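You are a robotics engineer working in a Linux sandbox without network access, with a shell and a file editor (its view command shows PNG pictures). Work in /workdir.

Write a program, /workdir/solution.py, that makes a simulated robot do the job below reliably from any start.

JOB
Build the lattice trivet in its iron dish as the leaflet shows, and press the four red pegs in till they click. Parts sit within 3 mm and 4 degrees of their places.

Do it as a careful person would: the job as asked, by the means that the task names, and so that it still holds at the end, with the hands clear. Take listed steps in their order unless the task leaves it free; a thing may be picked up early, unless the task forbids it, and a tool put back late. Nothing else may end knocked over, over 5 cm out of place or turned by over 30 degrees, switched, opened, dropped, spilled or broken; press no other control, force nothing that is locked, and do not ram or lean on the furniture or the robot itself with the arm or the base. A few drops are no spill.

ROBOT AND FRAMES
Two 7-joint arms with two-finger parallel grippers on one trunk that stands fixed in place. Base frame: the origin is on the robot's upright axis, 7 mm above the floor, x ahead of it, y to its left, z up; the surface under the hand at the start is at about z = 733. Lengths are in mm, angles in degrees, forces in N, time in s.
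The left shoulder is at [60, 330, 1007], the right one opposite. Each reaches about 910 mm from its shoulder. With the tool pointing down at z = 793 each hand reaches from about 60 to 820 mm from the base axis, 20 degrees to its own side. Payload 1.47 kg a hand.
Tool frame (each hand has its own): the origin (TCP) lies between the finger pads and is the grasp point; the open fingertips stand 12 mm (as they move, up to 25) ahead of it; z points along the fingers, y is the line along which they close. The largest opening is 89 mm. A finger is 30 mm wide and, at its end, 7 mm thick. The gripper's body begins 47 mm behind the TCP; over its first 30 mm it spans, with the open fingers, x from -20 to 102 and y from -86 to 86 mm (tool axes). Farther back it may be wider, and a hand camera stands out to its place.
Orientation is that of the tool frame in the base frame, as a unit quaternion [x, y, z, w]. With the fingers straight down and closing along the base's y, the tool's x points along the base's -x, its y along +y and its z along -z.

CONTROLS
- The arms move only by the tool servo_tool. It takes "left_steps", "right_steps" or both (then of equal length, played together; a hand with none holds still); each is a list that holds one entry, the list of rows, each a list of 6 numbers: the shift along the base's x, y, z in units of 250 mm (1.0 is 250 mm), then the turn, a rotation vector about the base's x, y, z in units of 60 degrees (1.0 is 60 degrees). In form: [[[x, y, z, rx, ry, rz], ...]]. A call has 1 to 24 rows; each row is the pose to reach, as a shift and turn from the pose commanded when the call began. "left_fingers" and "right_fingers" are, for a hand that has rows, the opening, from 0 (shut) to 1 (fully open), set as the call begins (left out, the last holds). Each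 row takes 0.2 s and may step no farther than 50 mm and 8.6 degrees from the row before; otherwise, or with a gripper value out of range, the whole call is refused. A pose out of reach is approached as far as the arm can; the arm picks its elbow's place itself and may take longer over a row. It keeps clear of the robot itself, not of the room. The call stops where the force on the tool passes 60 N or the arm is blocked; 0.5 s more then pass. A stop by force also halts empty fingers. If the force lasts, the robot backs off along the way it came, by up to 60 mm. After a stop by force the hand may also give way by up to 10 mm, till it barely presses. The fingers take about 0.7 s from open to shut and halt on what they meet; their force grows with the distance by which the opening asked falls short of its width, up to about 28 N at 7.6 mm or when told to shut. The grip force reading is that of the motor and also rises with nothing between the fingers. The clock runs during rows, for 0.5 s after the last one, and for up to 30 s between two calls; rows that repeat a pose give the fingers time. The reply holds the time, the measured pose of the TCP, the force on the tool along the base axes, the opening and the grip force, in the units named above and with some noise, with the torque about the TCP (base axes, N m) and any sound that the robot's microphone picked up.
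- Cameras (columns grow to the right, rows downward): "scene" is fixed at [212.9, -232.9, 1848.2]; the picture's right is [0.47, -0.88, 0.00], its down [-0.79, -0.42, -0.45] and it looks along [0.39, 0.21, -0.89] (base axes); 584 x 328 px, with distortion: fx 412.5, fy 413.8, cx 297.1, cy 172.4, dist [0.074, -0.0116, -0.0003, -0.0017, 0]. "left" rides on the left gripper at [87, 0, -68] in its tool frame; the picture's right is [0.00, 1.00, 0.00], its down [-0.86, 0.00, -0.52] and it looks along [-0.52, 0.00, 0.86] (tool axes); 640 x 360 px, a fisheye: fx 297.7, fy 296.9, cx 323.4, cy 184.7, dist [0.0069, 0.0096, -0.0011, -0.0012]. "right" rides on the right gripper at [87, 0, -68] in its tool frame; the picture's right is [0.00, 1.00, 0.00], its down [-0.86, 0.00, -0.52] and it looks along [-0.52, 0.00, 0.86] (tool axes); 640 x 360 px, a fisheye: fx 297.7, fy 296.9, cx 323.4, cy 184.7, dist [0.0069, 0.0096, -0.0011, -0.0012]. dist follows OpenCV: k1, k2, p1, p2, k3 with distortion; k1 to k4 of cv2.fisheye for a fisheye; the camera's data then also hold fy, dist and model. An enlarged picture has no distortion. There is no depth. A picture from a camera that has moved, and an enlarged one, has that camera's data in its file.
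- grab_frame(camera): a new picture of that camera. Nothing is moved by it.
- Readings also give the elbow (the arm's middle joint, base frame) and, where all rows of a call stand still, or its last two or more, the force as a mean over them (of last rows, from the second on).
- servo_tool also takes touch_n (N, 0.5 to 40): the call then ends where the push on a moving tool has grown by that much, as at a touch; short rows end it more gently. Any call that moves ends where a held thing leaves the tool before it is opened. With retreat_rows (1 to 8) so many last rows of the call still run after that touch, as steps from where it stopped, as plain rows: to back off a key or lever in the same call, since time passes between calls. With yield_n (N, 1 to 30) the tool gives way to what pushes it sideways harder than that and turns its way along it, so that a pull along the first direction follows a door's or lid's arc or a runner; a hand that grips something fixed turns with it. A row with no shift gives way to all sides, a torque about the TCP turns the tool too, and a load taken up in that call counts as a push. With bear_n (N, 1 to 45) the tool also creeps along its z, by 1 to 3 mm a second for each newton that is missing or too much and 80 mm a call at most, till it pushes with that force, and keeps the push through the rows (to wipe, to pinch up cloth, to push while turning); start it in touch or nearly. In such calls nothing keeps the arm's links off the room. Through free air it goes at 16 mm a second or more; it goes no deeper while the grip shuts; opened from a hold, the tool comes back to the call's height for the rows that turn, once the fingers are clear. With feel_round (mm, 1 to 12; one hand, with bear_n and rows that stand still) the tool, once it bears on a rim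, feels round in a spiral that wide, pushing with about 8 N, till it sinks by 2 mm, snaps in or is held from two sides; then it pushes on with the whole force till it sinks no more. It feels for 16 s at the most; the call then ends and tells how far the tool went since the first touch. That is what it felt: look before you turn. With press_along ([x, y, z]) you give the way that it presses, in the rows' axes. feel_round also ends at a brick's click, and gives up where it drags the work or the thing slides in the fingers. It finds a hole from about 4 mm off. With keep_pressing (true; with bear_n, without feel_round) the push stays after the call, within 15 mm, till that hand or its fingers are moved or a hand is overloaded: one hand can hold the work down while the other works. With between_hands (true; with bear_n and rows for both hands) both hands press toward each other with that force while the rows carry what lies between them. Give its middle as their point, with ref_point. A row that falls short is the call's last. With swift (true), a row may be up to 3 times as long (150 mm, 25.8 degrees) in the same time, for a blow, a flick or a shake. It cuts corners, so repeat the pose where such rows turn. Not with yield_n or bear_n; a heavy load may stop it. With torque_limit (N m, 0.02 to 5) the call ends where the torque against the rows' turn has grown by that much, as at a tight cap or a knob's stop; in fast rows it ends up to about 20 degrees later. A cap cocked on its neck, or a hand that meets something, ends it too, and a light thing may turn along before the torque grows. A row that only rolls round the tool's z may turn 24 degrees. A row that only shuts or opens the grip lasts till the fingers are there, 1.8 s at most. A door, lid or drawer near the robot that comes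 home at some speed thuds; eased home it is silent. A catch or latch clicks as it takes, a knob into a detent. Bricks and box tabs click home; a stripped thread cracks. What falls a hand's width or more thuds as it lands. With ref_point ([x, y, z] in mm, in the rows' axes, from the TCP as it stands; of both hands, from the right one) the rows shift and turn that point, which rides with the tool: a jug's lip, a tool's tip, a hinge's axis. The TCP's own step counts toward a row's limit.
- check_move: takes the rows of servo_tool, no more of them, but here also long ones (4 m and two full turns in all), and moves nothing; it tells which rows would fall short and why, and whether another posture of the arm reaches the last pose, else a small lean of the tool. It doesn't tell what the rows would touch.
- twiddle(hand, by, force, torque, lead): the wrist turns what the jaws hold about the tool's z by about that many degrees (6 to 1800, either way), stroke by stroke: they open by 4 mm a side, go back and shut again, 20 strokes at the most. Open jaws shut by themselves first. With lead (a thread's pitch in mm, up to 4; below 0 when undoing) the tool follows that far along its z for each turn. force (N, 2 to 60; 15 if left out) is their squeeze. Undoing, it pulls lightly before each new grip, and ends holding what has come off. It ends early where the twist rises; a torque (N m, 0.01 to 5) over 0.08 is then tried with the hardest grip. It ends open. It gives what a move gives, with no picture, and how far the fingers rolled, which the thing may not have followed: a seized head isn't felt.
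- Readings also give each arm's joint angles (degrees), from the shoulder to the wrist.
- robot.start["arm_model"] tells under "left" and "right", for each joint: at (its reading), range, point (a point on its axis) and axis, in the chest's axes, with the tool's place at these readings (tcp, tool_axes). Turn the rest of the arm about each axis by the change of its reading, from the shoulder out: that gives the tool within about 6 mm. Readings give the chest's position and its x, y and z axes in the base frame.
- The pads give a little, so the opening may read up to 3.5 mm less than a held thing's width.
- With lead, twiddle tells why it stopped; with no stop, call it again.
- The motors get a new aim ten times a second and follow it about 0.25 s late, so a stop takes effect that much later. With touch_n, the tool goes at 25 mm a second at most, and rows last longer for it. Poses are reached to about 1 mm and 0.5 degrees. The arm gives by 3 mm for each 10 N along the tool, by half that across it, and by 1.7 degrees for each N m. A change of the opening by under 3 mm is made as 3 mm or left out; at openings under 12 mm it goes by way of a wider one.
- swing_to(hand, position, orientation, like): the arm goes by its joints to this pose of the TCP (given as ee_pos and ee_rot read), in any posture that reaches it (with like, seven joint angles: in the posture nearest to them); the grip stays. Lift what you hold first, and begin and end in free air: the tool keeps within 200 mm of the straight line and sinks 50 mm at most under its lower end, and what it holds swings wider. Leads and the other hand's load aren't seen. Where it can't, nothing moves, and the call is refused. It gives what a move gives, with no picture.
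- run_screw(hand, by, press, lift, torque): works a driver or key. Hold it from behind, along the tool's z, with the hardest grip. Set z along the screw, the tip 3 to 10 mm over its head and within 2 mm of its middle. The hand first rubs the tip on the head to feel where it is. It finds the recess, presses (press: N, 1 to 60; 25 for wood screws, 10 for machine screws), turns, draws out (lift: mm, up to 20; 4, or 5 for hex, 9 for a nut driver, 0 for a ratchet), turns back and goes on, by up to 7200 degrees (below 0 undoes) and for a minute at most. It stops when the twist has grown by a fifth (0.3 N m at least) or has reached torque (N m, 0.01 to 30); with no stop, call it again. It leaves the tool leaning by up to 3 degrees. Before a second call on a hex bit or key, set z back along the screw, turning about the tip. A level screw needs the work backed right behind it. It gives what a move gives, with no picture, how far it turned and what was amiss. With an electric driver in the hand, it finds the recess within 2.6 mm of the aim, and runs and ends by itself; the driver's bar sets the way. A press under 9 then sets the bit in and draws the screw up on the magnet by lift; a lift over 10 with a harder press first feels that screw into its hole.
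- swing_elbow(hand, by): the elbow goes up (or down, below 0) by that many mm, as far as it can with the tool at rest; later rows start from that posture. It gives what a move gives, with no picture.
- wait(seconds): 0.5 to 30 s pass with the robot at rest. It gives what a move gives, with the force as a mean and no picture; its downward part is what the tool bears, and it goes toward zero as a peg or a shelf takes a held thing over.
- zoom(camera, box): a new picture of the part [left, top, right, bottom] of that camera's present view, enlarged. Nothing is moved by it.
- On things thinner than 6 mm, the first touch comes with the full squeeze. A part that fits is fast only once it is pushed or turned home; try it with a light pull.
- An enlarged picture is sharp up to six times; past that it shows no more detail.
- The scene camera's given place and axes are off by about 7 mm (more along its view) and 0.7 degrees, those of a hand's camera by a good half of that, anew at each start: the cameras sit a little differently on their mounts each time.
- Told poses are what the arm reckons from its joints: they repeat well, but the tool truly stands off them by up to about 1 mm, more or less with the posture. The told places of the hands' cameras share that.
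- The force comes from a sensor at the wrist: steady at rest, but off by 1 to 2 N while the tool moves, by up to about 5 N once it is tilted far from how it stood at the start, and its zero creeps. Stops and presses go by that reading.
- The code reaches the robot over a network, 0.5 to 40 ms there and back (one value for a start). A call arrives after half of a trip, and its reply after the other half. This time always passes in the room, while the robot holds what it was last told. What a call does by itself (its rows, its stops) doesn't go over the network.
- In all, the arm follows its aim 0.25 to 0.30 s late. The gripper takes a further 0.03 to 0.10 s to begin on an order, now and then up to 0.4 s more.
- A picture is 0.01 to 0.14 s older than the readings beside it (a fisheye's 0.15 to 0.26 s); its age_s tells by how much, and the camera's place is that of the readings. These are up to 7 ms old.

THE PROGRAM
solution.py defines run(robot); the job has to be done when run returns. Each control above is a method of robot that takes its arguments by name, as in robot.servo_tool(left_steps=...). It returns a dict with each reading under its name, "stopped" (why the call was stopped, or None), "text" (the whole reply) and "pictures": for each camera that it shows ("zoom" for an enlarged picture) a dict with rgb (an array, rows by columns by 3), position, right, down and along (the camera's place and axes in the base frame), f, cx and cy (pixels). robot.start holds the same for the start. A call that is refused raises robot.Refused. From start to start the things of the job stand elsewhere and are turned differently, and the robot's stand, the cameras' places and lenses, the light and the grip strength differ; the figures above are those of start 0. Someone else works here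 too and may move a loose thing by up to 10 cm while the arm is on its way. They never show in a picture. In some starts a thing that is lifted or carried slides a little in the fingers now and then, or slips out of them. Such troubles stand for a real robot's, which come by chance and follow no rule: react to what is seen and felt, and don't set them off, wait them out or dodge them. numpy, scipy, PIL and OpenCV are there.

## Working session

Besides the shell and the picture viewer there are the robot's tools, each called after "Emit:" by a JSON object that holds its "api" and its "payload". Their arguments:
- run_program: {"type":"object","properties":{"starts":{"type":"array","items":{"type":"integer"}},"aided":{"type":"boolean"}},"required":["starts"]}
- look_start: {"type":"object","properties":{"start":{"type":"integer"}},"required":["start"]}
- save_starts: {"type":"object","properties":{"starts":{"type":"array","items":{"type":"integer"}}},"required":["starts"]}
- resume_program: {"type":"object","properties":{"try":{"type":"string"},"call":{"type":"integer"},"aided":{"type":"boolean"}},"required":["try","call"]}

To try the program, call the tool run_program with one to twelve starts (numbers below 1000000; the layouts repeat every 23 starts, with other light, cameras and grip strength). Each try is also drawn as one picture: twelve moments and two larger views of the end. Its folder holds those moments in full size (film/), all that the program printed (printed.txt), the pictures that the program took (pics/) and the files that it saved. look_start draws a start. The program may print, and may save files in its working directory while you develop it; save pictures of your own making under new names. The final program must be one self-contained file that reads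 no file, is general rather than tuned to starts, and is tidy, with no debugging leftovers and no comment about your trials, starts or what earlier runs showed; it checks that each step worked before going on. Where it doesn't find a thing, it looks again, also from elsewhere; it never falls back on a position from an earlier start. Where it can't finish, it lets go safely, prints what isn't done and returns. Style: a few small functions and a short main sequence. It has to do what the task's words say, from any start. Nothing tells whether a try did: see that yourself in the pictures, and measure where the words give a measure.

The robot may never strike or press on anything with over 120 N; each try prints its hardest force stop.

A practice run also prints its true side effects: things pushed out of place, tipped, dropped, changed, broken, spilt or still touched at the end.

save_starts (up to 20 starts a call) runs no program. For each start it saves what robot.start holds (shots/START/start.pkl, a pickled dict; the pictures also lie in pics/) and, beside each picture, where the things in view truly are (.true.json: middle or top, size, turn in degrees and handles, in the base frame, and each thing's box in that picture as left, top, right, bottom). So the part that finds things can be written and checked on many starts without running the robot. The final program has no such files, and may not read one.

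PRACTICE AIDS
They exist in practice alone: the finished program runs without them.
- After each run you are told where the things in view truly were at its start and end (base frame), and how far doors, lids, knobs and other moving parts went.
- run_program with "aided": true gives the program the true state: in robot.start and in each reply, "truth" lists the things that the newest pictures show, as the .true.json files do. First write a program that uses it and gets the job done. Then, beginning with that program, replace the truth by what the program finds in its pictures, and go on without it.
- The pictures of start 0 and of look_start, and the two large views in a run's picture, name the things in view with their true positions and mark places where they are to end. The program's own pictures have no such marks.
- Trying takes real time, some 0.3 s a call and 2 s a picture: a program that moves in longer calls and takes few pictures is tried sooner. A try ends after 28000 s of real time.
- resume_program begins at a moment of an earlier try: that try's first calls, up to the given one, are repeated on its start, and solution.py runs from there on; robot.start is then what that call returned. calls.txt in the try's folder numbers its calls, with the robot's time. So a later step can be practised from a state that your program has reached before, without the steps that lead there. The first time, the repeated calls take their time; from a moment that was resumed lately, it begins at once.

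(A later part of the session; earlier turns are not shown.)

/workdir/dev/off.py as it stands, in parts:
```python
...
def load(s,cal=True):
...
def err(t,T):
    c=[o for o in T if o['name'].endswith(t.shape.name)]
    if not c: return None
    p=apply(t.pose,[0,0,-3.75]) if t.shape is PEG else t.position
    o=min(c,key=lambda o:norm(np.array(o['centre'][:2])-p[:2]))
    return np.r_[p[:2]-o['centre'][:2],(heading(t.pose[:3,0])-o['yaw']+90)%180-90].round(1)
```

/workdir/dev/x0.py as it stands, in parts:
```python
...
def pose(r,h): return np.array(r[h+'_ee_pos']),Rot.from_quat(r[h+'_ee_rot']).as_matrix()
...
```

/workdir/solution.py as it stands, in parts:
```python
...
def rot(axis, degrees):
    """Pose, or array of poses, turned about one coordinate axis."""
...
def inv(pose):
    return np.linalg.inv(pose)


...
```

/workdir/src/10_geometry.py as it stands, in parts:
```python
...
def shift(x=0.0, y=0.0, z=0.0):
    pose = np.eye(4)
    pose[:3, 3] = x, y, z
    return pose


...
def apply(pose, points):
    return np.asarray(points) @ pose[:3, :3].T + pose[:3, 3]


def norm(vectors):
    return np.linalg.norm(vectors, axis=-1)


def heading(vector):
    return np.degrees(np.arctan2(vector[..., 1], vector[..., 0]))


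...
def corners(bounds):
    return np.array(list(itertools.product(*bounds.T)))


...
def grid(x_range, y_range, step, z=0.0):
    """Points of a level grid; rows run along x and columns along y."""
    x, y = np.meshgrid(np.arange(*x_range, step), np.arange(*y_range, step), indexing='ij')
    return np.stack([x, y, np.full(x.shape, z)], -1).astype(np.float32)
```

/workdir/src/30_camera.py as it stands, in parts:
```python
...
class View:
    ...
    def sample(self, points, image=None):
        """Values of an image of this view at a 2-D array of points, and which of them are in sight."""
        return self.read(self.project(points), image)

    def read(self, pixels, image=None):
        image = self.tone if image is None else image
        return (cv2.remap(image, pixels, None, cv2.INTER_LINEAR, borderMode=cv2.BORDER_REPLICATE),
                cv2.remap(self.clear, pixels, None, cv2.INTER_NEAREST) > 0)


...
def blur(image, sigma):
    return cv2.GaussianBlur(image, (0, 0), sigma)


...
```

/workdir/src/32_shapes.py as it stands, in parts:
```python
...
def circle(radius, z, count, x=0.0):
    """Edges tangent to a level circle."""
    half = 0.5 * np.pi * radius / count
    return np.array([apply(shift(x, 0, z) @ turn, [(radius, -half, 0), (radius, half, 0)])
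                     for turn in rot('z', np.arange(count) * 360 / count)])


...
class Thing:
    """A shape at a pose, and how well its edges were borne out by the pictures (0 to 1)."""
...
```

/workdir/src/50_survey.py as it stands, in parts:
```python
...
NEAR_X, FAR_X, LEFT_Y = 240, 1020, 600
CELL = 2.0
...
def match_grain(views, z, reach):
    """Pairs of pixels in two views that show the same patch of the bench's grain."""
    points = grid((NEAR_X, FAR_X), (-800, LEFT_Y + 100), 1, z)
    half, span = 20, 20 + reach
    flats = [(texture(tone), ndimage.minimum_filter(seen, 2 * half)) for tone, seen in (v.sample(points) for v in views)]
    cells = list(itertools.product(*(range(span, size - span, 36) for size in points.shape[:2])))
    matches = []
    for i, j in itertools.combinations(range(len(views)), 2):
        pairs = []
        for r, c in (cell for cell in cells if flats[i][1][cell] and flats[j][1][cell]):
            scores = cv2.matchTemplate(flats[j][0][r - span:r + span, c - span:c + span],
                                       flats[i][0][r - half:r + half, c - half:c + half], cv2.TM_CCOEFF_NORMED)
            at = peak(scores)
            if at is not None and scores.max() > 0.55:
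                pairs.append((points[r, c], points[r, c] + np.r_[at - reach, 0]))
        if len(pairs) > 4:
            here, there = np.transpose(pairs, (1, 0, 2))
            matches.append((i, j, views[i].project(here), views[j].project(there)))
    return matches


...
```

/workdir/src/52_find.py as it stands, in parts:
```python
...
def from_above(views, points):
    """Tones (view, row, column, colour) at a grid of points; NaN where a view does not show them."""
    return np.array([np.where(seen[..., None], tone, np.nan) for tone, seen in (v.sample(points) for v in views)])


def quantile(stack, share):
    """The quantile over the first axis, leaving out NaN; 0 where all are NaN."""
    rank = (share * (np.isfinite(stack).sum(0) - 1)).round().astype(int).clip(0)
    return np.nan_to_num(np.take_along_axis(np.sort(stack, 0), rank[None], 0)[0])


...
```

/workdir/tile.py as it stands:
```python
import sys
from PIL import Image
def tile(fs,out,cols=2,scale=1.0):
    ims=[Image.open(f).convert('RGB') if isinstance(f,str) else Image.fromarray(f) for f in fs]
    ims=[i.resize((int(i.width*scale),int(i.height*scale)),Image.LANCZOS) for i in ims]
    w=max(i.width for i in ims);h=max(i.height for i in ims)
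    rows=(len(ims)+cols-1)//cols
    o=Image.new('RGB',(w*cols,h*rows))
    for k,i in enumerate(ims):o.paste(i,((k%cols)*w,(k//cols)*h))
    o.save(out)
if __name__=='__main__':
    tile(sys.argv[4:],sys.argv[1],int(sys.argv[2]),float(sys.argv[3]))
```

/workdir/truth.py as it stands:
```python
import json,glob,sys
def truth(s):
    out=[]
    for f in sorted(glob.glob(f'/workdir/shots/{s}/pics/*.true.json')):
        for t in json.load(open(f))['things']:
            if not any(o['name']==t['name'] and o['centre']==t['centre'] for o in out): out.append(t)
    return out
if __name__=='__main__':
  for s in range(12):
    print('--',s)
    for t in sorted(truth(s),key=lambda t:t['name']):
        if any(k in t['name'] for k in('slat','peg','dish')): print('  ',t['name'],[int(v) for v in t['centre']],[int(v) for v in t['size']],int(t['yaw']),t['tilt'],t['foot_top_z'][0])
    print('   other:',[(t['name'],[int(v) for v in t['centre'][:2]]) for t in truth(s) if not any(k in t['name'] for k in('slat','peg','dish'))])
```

```bash
cd /workdir && cat > dev/t_o.py <<'E'
exec(open('/workdir/dev/off.py').read())
ims=[]
for s in map(int,sys.argv[1:]):
    views,T,z,wall=load(s)
    floor=grid((NEAR_X,FAR_X),(-800,LEFT_Y),1.5,z+10)
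    m=quantile(from_above(views,floor),0.5)
    im=(np.exp(m)-12).clip(0,255).astype(np.uint8)[::-1,::-1]
    ims.append(im)
tile(ims,'/workdir/pics/o.png',2)
E
python dev/t_o.py 0 1 2 4 6 11; python truth.py | head -60
```

```text
-- 0
   long maple slat [633, 277, 743] [221, 16, 20] -85 0 733.0
   long walnut slat [450, -263, 743] [212, 16, 20] -50 0 733.0
   long walnut slat [714, -324, 743] [212, 16, 20] -82 0 733.0
   peg block [700, 269, 751] [200, 36, 22] -85 90 733.0
   red peg [574, 303, 747] [18, 18, 30] -122 180 733.0
   red peg [759, 404, 747] [18, 18, 30] 171 180 733.0
   red peg [781, 337, 747] [18, 18, 30] -30 180 733.0
   red peg [403, -16, 747] [18, 18, 30] 129 180 733.0
   short maple slat [532, 251, 743] [187, 16, 20] -74 0 733.0
   short maple slat [431, 119, 743] [187, 16, 20] -106 0 733.0
   short walnut slat [641, -288, 743] [154, 16, 20] -68 0 733.0
   short walnut slat [890, -340, 743] [154, 16, 20] 117 0 733.0
   trivet dish [667, -25, 741] [307, 240, 17] -85 0 733.0
   other: [('setting wheel', [507, 483]), ('mill crank', [571, 506]), ('thumb nut', [499, 539])]
-- 1
   long maple slat [693, 10, 757] [221, 16, 20] -100 0 747.0
   long walnut slat [386, -443, 757] [212, 16, 20] -38 0 747.0
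   long walnut slat [750, -592, 757] [212, 16, 20] 23 0 747.0
   red peg [874, -11, 762] [18, 18, 30] 164 180 747.0
   red peg [638, 87, 762] [18, 18, 30] 140 180 747.0
   red peg [866, 16, 762] [18, 18, 30] -144 180 747.0
   red peg [468, -194, 762] [18, 18, 30] 149 180 747.0
   short maple slat [595, 42, 757] [187, 16, 20] 85 0 747.0
   short maple slat [492, -19, 757] [187, 16, 20] -103 0 747.0
   short walnut slat [532, -583, 757] [154, 16, 20] -78 0 747.0
   short walnut slat [627, -591, 757] [154, 16, 20] -101 0 747.0
   other: [('thumb nut', [703, 468]), ('thumb nut', [692, 414]), ('thumb nut', [681, 359]), ('ring burr', [767, 440]), ('burr spindle', [751, 360])]
-- 2
   long maple slat [433, 134, 753] [221, 16, 20] 84 0 743.0
   long walnut slat [422, -374, 753] [212, 16, 20] 176 0 743.0
   long walnut slat [714, -521, 753] [212, 16, 20] -75 0 743.0
   red peg [600, 203, 758] [18, 18, 30] 91 180 743.0
   red peg [801, 199, 758] [18, 18, 30] 86 180 743.0
   red peg [792, 22, 758] [18, 18, 30] 94 180 743.0
   red peg [611, -4, 758] [18, 18, 30] 74 180 743.0
   short maple slat [434, -243, 753] [187, 16, 20] -80 0 743.0
   short maple slat [655, 104, 753] [187, 16, 20] -101 0 743.0
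   short walnut slat [505, -487, 753] [154, 16, 20] -118 0 743.0
   short walnut slat [601, -466, 753] [154, 16, 20] -99 0 743.0
   trivet dish [651, -217, 752] [307, 240, 17] -96 0 743.0
   other: [('setting wheel', [597, 312])]
-- 3
   long maple slat [620, 158, 746] [221, 16, 20] -95 0 736.0
   long walnut slat [416, -454, 746] [212, 16, 20] -107 0 736.0
   long walnut slat [591, -459, 746] [212, 16, 20] -93 0 736.0
   peg block [737, 127, 747] [200, 36, 22] -94 0 736.0
   red peg [677, 54, 751] [18, 18, 30] 72 180 736.0
   red peg [492, 178, 751] [18, 18, 30] -143 180 736.0
   red peg [528, 90, 751] [18, 18, 30] -169 180 736.0
   red peg [775, 29, 751] [18, 18, 30] 20 180 736.0
   short maple slat [417, 64, 746] [187, 16, 20] 18 0 736.0
   short maple slat [443, -105, 746] [187, 16, 20] 127 0 736.0
   short walnut slat [702, -420, 746] [154, 16, 20] 97 0 736.0
   short walnut slat [533, -409, 746] [154, 16, 20] -89 0 736.0
   trivet dish [654, -158, 745] [307, 240, 17] -94 0 736.0
   other: [('setting wheel', [582, 370]), ('mill crank', [649, 381]), ('thumb nut', [584, 427])]
-- 4
   long maple slat [656, 176, 758] [221, 16, 20] -95 0 748.0
   long walnut slat [411, -340, 758] [212, 16, 20] 33 0 748.0Exception ignored on flushing sys.stdout:
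BrokenPipeError: [Errno 32] Broken pipe
```

View /workdir/pics/o.png

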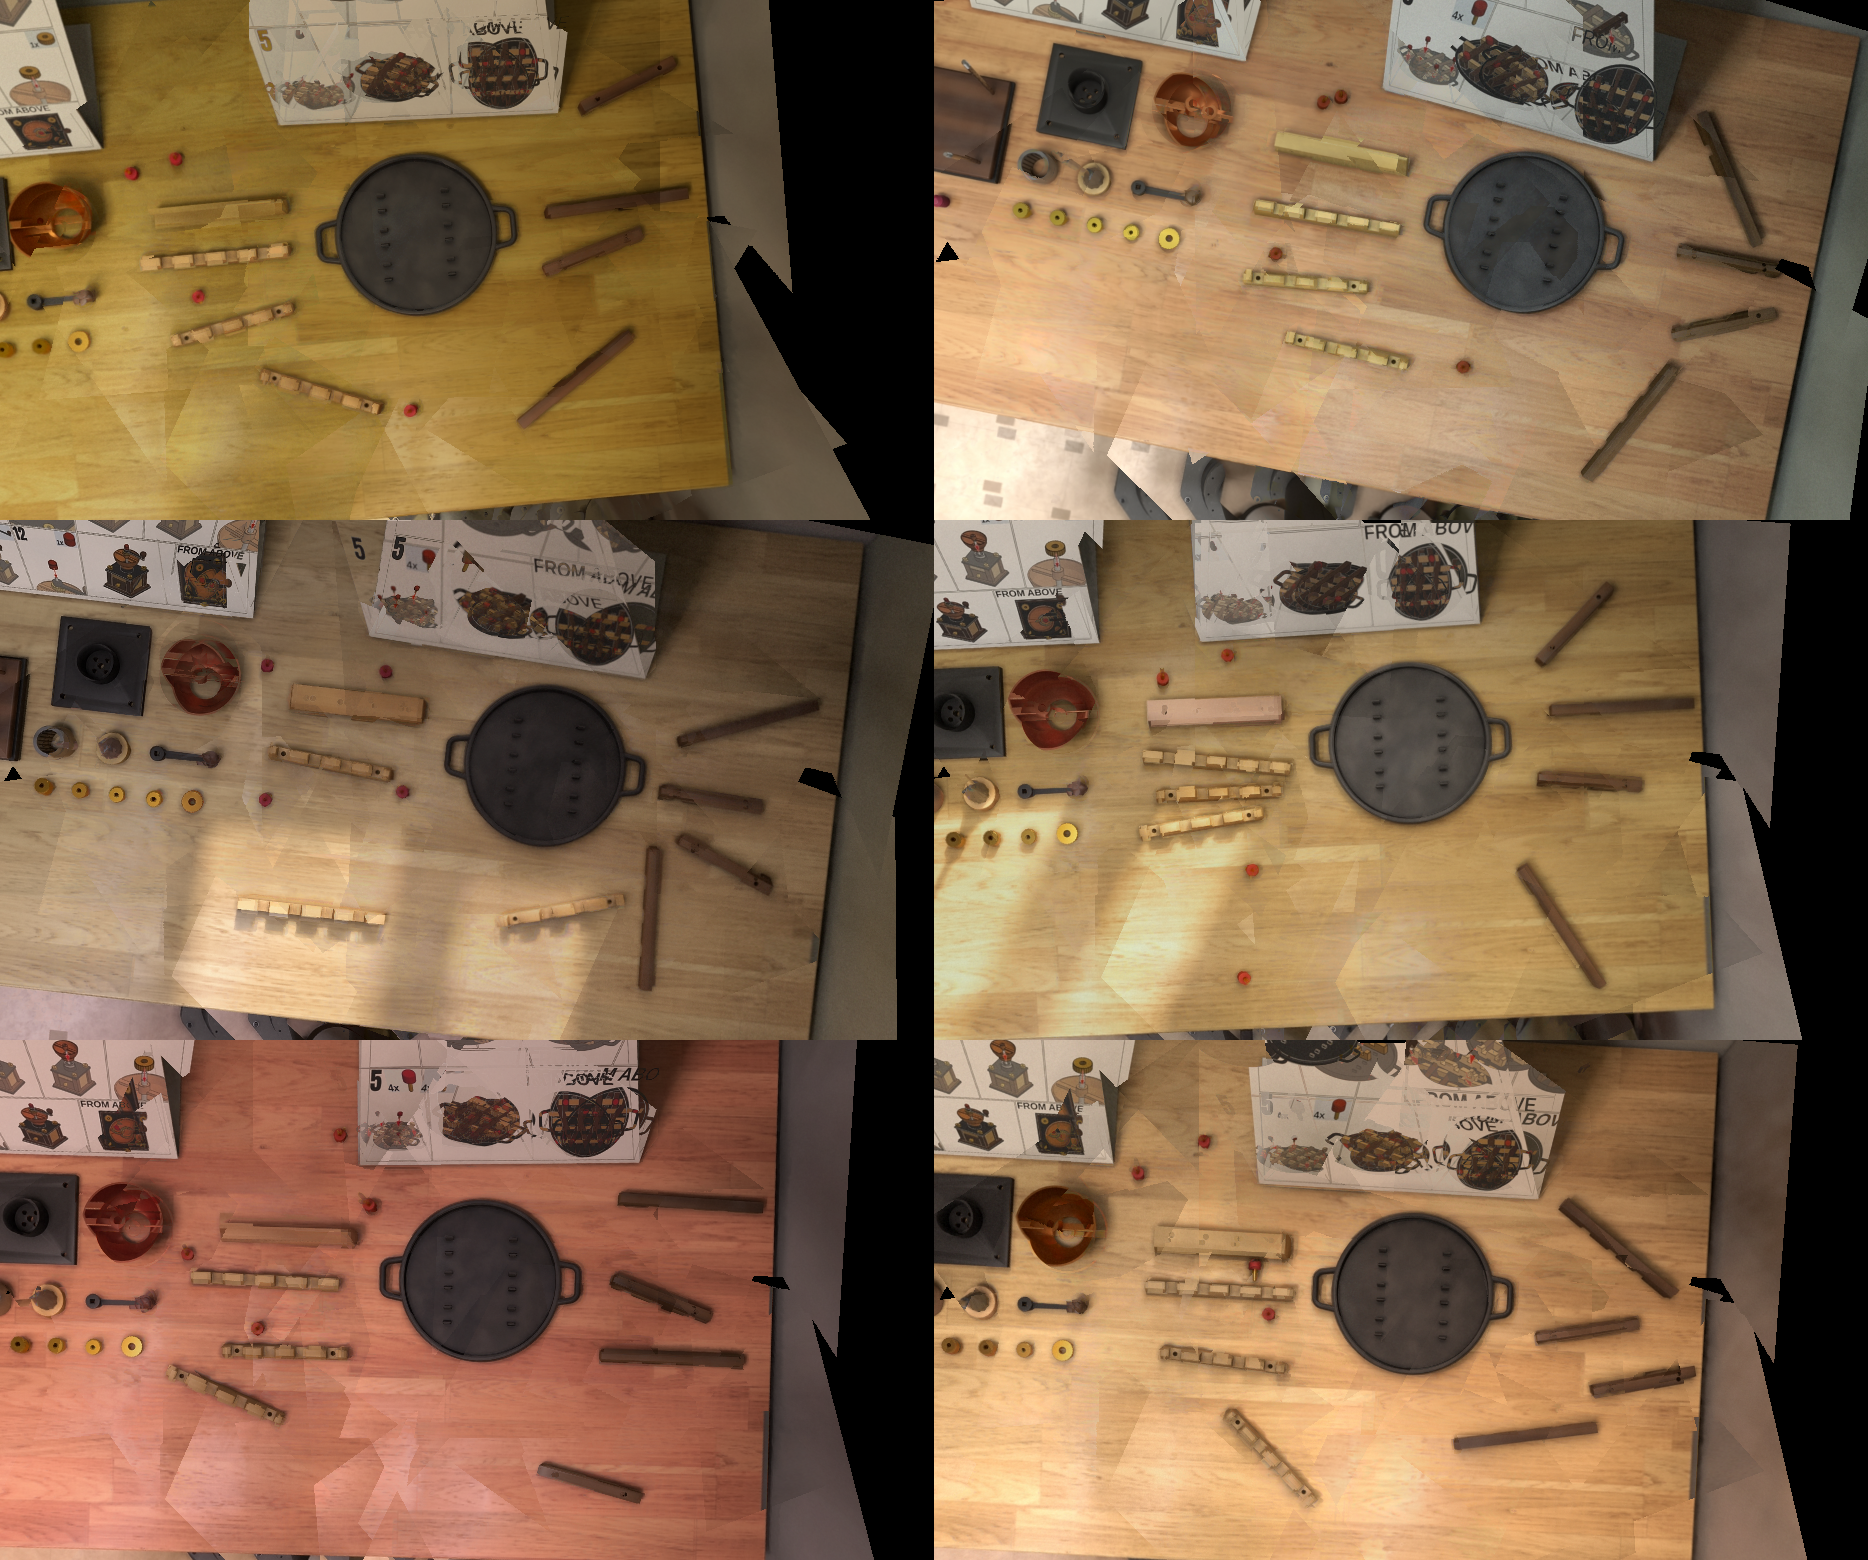

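View /workdir/start0/pics/000_scene.png

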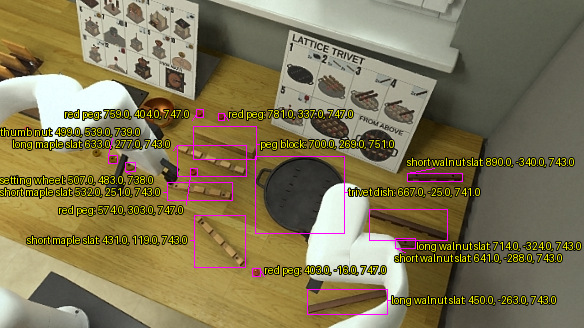

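```bash
cd /workdir && cat > dev/t_d.py <<'E'
exec(open('/workdir/dev/off.py').read())
def darkness(view):
    green = blur(view.tone[..., 1], 1)
    around = ndimage.grey_closing(blur(green, 3), 121)
    return np.minimum(around, np.median(green[view.clear > 0])) - green
ims=[]
for s in map(int,sys.argv[1:]):
    views,T,z,wall=load(s)
    floor=grid((NEAR_X,FAR_X),(-800,LEFT_Y),2,z+12)
    st=np.array([np.where(seen,d,np.nan) for d,seen in (v.sample(floor,darkness(v)) for v in views)])
    D=quantile(st,0.5)
    m=quantile(from_above(views,floor),0.5)
    red=m[...,0]-m[...,1]; pale=m[...,2]-m[...,0]
    f=lambda a:np.repeat((a*255).clip(0,255).astype(np.uint8)[::-1,::-1,None],3,2)
    ims+=[f(D),f(red-np.median(red)),f(pale-np.median(pale))]
    print(s,[(t['centre'],t['tilt'],t['size']) for t in T if t['name']=='red peg' and t['tilt']!=180])
tile(ims,'/workdir/pics/o.png',3,0.8)
E
python dev/t_d.py 0 1 2 6 11
```

```text
0 []
1 []
2 []
6 []
11 [([672.0, 119.0, 753.0], 92, [18.0, 18.0, 30.0])]
```

View /workdir/pics/o.png

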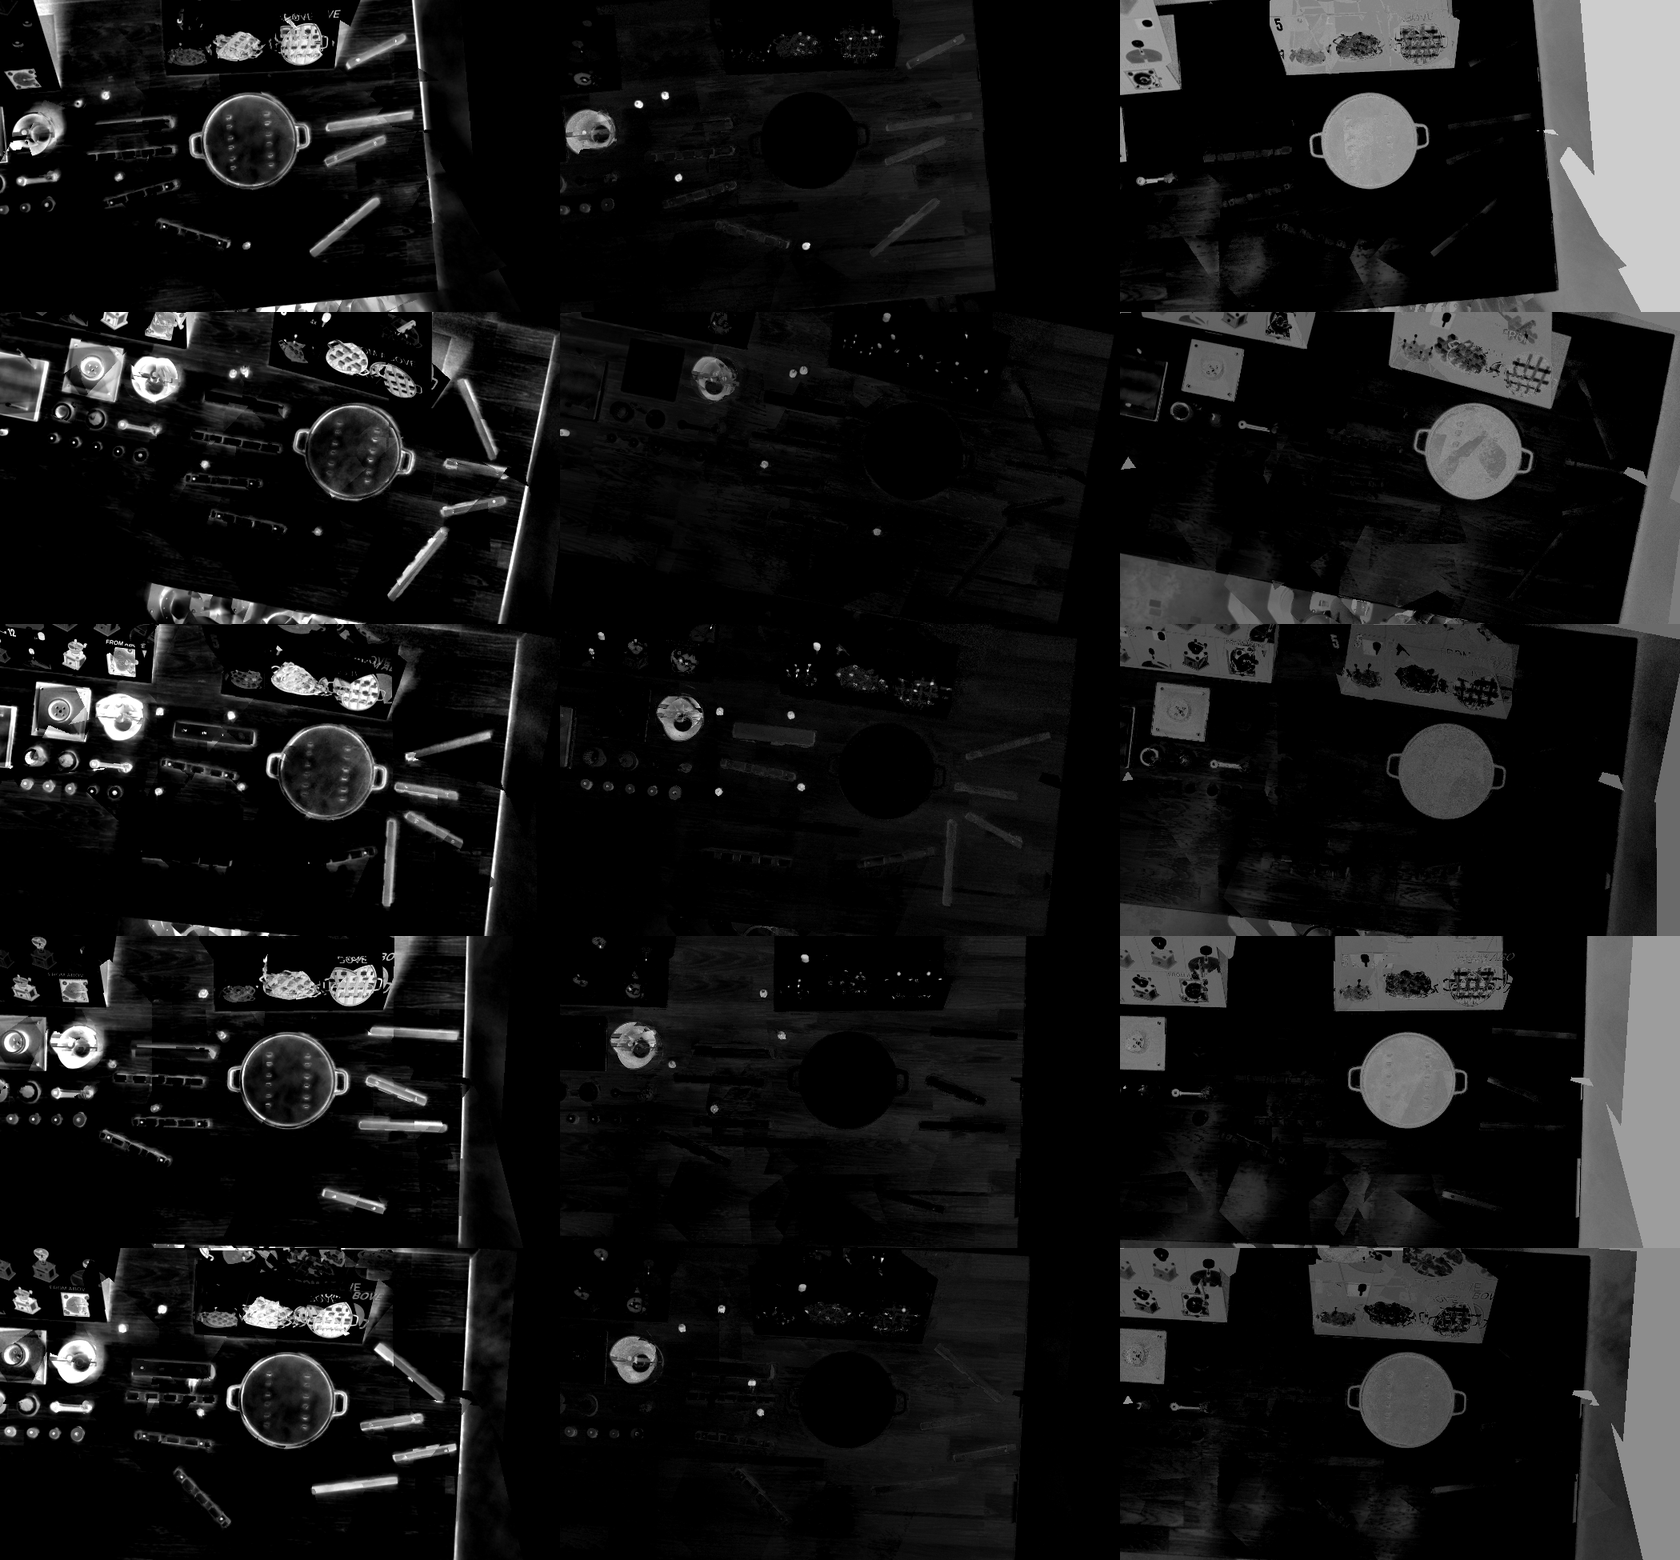

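```bash
cd /workdir && cat > src/52_find.py <<'E'
# ---------------------------------------------------------------- finding things

ON_BENCH = (2.5, 2.5, 0.3, 0.1, 0.1, 1.2)


def nearest_views(views, point, count=4):
    """The views that show a point from most nearly above."""
    showing = [view for view in views if view.sample(point[None, None])[1].all()]
    return sorted(showing, key=lambda view: norm(view.pose[:2, 3] - point[:2]))[:count]


def from_above(views, points):
    """The median tone that the views show at a grid of points; 0 where none shows them."""
    stack = np.array([np.where(seen[..., None], tone, np.nan) for tone, seen in (v.sample(points) for v in views)])
    middle = np.isfinite(stack).sum(0) // 2
    return np.nan_to_num(np.take_along_axis(np.sort(stack, 0), middle[None], 0)[0])


def hues(tone):
    """How red and how pale a tone is."""
    return np.stack([tone[..., 0] - tone[..., 1], tone[..., 2] - tone[..., 0]], -1)


def summits(scores, spacing, count):
    """Cells of the highest local maxima."""
    cells = np.argwhere((scores == ndimage.maximum_filter(scores, spacing)) & (scores > 0))
    return sorted(map(tuple, cells), key=lambda cell: -scores[cell])[:count]


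class Chart:
    """The bench as a set of views shows it from above, on a grid that is square to its right end."""

    def __init__(self, views, wall, z):
        self.views, self.yaw = views, heading(wall[:3, 0])
        self.frame = shift(*wall[:2, 3], z) @ rot('z', self.yaw)
        self.frame = self.frame @ shift(inv(self.frame)[0, 3] + NEAR_X, -20)
        self.floor = apply(self.frame, grid((0, FAR_X - NEAR_X), (0, BENCH_SPAN), CELL))
        tone = blur(from_above(views, self.floor), 1)
        self.wood = np.median(tone, (0, 1))
        self.leaflet_feet = self.find_leaflet_feet(tone)
        self.behind = ndimage.maximum_filter(np.cumsum(self.leaflet_feet, 0) > 0, 5)
        self.foreign = self.is_foreign(tone) & ~self.behind
        self.off_bench = np.cumsum(~ndimage.maximum_filter(self.foreign, (5, 31)), 0) == 0
        self.off_bench[:, :12] = True

    def is_foreign(self, tone):
        """Where something lies that is broader than a part, of another hue than the wood, and no glare."""
        odd = (norm(hues(tone - self.wood)) > 0.25) & (tone[..., 0] < GLARE)
        return ndimage.binary_opening(ndimage.binary_fill_holes(odd), np.ones((3, 3)), border_value=1)

    def find_leaflet_feet(self, tone):
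        paper = (hues(tone - self.wood)[..., 1] > 0.2) & (tone[..., 2] > self.wood[2] + 0.15)
        foot = np.roll(paper, -3, 0) & ~np.roll(paper, 2, 0) & (self.floor[..., 0] > 700)
        return ndimage.binary_opening(foot & (tone[..., 0] < GLARE), np.ones((2, 40)))

    def at(self, image, points):
        cells = apply(inv(self.frame), points)[..., :2] / CELL
        return ndimage.map_coordinates(image, np.moveaxis(cells, -1, 0), order=0, mode='nearest')

    def edge_field(self, height):
        """Edges that the views agree on at a height: complex numbers at twice the angle of the edge's normal."""
        total, count = 0, 0.5
        for view in self.views:
            tone, seen = view.sample(self.floor + [0, 0, height], blur(view.tone, 0.8))
            dx, dy = np.gradient(tone, axis=(0, 1))
            weight = ndimage.minimum_filter(seen, 3) * np.exp(-(norm(self.floor[..., :2] - view.pose[:2, 3]) / 350) ** 2)
            total += weight * ((dx + 1j * dy) ** 2).sum(2) / ((dx ** 2 + dy ** 2).sum(2) + 0.07 ** 2)
            count += weight
        return (total / count * ~self.behind).astype(np.complex64)

    def search(self, shape, attitude, allowed, count):
        """The likeliest poses of a shape that lies on the bench, judged by the outline of its top."""
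        edges, yaws = apply(attitude, shape.lines), np.arange(0, 180, 2.0)
        rise, top = -apply(attitude, corners(shape.boxes[-1]))[:, 2].min(), edges[..., 2].max()
        size = [fft.next_fast_len(n + 80) for n in allowed.shape]
        spectrum, scores = fft.fft2(self.edge_field(rise + top) * allowed, size), []
        for turn in rot('z', yaws):
            a, b = apply(turn, edges[(edges[..., 2] > top - 6).all(1)]).transpose(1, 0, 2)
            template = np.zeros(size, np.complex64)
            cells = np.round(np.linspace(a, b, 14)[..., :2] / CELL).astype(int)
            np.add.at(template, (cells[..., 0], cells[..., 1]), np.tile(-np.exp(2j * np.radians(heading(b - a))), (14, 1)))
            scores.append(fft.ifft2(spectrum * fft.fft2(template).conj()).real[:allowed.shape[0], :allowed.shape[1]])
        best, best_yaw = np.max(scores, 0) * allowed, self.yaw + yaws[np.argmax(scores, 0)]
        guesses = [shift(*self.floor[cell] + [0, 0, rise]) @ rot('z', best_yaw[cell]) for cell in summits(best, 9, count)]
        return [self.fit(Thing(shape, guess @ attitude), ON_BENCH) for guess in guesses]

    def fit(self, thing, doubt):
        return fit([thing], nearest_views(self.views, thing.position), doubt)

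    def red_spots(self, allowed, count):
        """Places where something red of the size of a peg's head lies."""
        red = hues(from_above(self.views, self.floor + [0, 0, HEAD_RADIUS]))[..., 0]
        ring = abs(norm(grid((-10, 11), (-10, 11), 1)) - 9) < 1
        scores = blur(red, 2) - ndimage.percentile_filter(red, 70, footprint=ring)
        return [(self.floor[cell], scores[cell]) for cell in summits((scores - 0.1) * allowed, 9, count)]

    def obstacles(self, clutter):
        """Points that fill the leaflets and whatever stands on the cluttered cells."""
        coarse = (np.indices(clutter.shape) % 2 == 0).all(0)
        slope = (self.frame @ rot('y', LEAFLET_LEAN))[:3, 2]
        points = [self.floor[self.leaflet_feet & coarse] + slope * up for up in range(0, 300, 8)]
        for height in range(10, 160, 15):
            layer = self.floor + [0, 0, height]
            clutter = ndimage.maximum_filter(clutter, 9) & self.is_foreign(blur(from_above(self.views, layer), 1))
            points.append(layer[clutter & coarse])
        return np.vstack(points)


E
sed -i 's/^NEAR_X, FAR_X, LEFT_Y = .*/NEAR_X, FAR_X, BENCH_SPAN = 240, 1020, 1180\nGLARE = np.log(250)\nLEAFLET_LEAN = 18/; s/(-800, LEFT_Y + 100)/(-800, 700)/' src/50_survey.py
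cat > dev/t_f.py <<'E'
exec(open('/workdir/dev/off.py').read())
ims=[]
for s in map(int,sys.argv[2:]):
    views,T,z,wall=load(s);t=time.time();out=[f'== {s}']
    c=Chart(views,wall,z)
    allowed=~c.behind&~c.off_bench
    dish=c.search(DISH,np.eye(4),allowed,1)[0]
    cl=c.foreign&allowed&(norm(c.floor-dish.position)>160)
    cl=ndimage.binary_opening(cl,np.ones((16,16)))
    pts=c.obstacles(cl)
    allowed&=~ndimage.maximum_filter(cl,7)
    def d(x):
        e=err(x,T);return '?' if e is None else ('OK' if abs(e).max()<2.5 else f'x{norm(e[:2]):.0f}')
    allc=[]
    for shape,att,n in [(LONG_MAPLE,0,8),(SHORT_MAPLE,0,12),(LONG_WALNUT,0,12),(SHORT_WALNUT,0,16),(BLOCK,0,2),(BLOCK,90,2)]:
        f=c.search(shape,rot('x',att),allowed,n);allc+=f
        f.sort(key=lambda x:-x.match)
        out.append(f'{shape.name[:10]} '+' '.join(f'{x.match:.2f}/{x.evidence:.0f}{d(x)}' for x in f[:(4 if 'short' in shape.name or 'wal' in shape.name else 2 if 'long' in shape.name else 1)]))
    P=np.array([o['centre'][:2] for o in T if o['name']=='red peg'])
    out.append(' '.join(f'{sc:.2f}@{norm(P-p[:2]).min():.0f}' for p,sc in c.red_spots(allowed,6)))
    print(' | '.join(out),round(time.time()-t),len(pts))
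    im=(np.exp(from_above(views,c.floor))-12).clip(0,255).astype(np.uint8)
    im[~allowed]//=2
    q=apply(inv(c.frame),pts)
    for x,y,h in q[np.argsort(q[:,2])]:
        cv2.circle(im,(int(y/2),int(x/2)),0,(0,min(255,int(h*1.6)),255),-1)
    ims.append(im[::-1,::-1])
tile(ims,sys.argv[1],3)
E
export OMP_NUM_THREADS=1; python dev/t_f.py pics/a.png 0 1 2 3 4 5 > /tmp/a.txt 2>&1 & python dev/t_f.py pics/b.png 6 7 8 9 10 11 > /tmp/b.txt 2>&1; wait; cat /tmp/a.txt /tmp/b.txt; python tile.py pics/o.png 1 1 pics/a.png pics/b.png
```

```text
== 0 | long maple 0.68/109OK 0.67/102x256 | short mapl 0.73/124OK 0.67/101OK 0.58/88x104 0.57/83x47 | long walnu 0.76/67OK 0.76/68OK 0.62/58x400 0.58/50x41 | short waln 0.78/92OK 0.70/47OK 0.62/62x447 0.60/58x469 | peg block 0.36/13x588 | peg block 0.70/53OK | 0.86@1 0.79@0 0.69@3 0.37@197 0.19@348 0.18@13 13 74968
== 1 | long maple 0.76/131OK 0.63/91x48 | short mapl 0.70/108OK 0.69/102OK 0.66/108x103 0.56/76x107 | long walnu 0.75/20OK 0.73/74OK 0.67/69x540 0.61/59x565 | short waln 0.70/41OK 0.69/34OK 0.58/52x636 0.58/57x572 | peg block 0.30/8x107 | peg block 0.74/64OK | 0.40@2 0.40@1 0.39@1 0.37@3 0.21@290 0.20@274 12 26331
== 2 | long maple 0.73/113OK 0.69/110x47 | short mapl 0.76/132OK 0.64/106OK 0.63/96x224 0.61/93x231 | long walnu 0.68/68x533 0.68/69x551 0.64/60x504 0.64/65OK | short waln 0.67/66OK 0.62/62x653 0.62/64x636 0.60/60x239 | peg block 0.80/58OK | peg block 0.41/19x317 | 0.67@1 0.65@1 0.61@1 0.60@1 0.21@65 0.21@167 12 28272
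== 3 | long maple 0.75/130OK 0.63/101x47 | short mapl 0.72/114OK 0.67/107OK 0.64/106x224 0.56/88x204 | long walnu 0.69/52OK 0.65/44OK 0.61/59x612 0.58/54x592 | short waln 0.64/33OK 0.63/63OK 0.54/44x331 0.53/44x607 | peg block 0.90/67OK | peg block 0.32/8x662 | 0.57@1 0.57@0 0.55@1 0.49@1 0.14@363 0.11@210 12 32221
== 4 | long maple 0.76/123OK 0.66/105x46 | short mapl 0.74/131OK 0.73/119OK 0.65/101x47 0.56/69x62 | long walnu 0.66/65OK 0.63/53x566 0.61/49x596 0.60/49x548 | short waln 0.67/68OK 0.59/35OK 0.56/53x541 0.55/44x593 | peg block 0.87/72OK | peg block 0.57/8x605 | 0.67@3 0.64@2 0.62@1 0.17@351 0.13@307 0.11@534 11 54507
== 5 | long maple 0.69/106OK 0.61/83x278 | short mapl 0.69/105OK 0.63/104OK 0.59/84x74 0.51/68x73 | long walnu 0.77/57OK 0.69/60OK 0.57/49x495 0.56/51x532 | short waln 0.87/29OK 0.73/83OK 0.55/33x227 0.52/42x431 | peg block 0.26/1x7 | peg block 0.66/55OK | 0.66@1 0.66@1 0.59@1 0.58@1 0.24@450 0.22@394 11 39170
== 6 | long maple 0.73/111OK 0.68/116x113 | short mapl 0.77/148OK 0.70/115OK 0.62/89x110 0.55/70x133 | long walnu 0.79/81OK 0.77/21OK 0.59/47x616 0.58/52x89 | short waln 0.82/91OK 0.74/73OK 0.57/51x93 0.56/12x143 | peg block 0.45/28x596 | peg block 0.74/55OK | 0.45@4 0.40@2 0.37@4 0.35@4 0.28@316 0.26@323 13 36855
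== 7 | long maple 0.70/116OK 0.69/109x164 | short mapl 0.77/140OK 0.77/135OK 0.60/82x48 0.59/92x163 | long walnu 0.85/26OK 0.79/78OK 0.62/57x631 0.60/57x606 | short waln 0.81/83OK 0.78/92OK 0.63/62x425 0.62/63x396 | peg block 0.80/77OK | peg block 0.51/10x620 | 0.55@3 0.55@1 0.54@0 0.53@1 0.16@321 0.16@316 12 37104
== 8 | long maple 0.67/103OK 0.55/73x48 | short mapl 0.65/95OK 0.59/90OK 0.58/84x56 0.52/66x58 | long walnu 0.79/61OK 0.75/83OK 0.59/45x123 0.48/35x82 | short waln 0.77/78OK 0.66/60OK 0.54/48x89 0.53/47x102 | peg block 0.72/52OK | peg block 0.30/6x35 | 0.58@3 0.54@1 0.54@4 0.51@1 0.23@179 0.22@161 12 41547
== 9 | long maple 0.67/101OK 0.61/93x66 | short mapl 0.71/121OK 0.65/101OK 0.57/79x65 0.49/63x92 | long walnu 0.82/88OK 0.77/38OK 0.59/56x77 0.58/52x74 | short waln 0.77/90OK 0.71/73OK 0.56/25x155 0.55/52x71 | peg block 0.74/71OK | peg block 0.28/4x594 | 0.61@3 0.58@2 0.57@1 0.57@1 0.33@219 0.33@568 12 54077
== 10 | long maple 0.69/97OK 0.68/105x214 | short mapl 0.77/132OK 0.73/117OK 0.62/82x215 0.55/79x48 | long walnu 0.76/43OK 0.70/18x4 0.59/51x574 0.59/49x569 | short waln 0.79/59OK 0.76/67OK 0.62/15x100 0.61/61x197 | peg block 0.87/69OK | peg block 0.38/5x586 | 0.60@1 0.59@2 0.59@1 0.56@1 0.16@458 0.12@405 11 38803
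== 11 | long maple 0.70/113OK 0.60/87x48 | short mapl 0.67/118OK 0.64/106OK 0.61/93x105 0.54/78x111 | long walnu 0.92/15OK 0.79/83OK 0.66/63x504 0.62/55x484 | short waln 0.77/85OK 0.75/55OK 0.63/10x133 0.63/10x125 | peg block 0.85/63OK | peg block 0.50/6x590 | 0.63@2 0.62@9 0.56@1 0.56@3 0.27@192 0.16@343 11 25228
```

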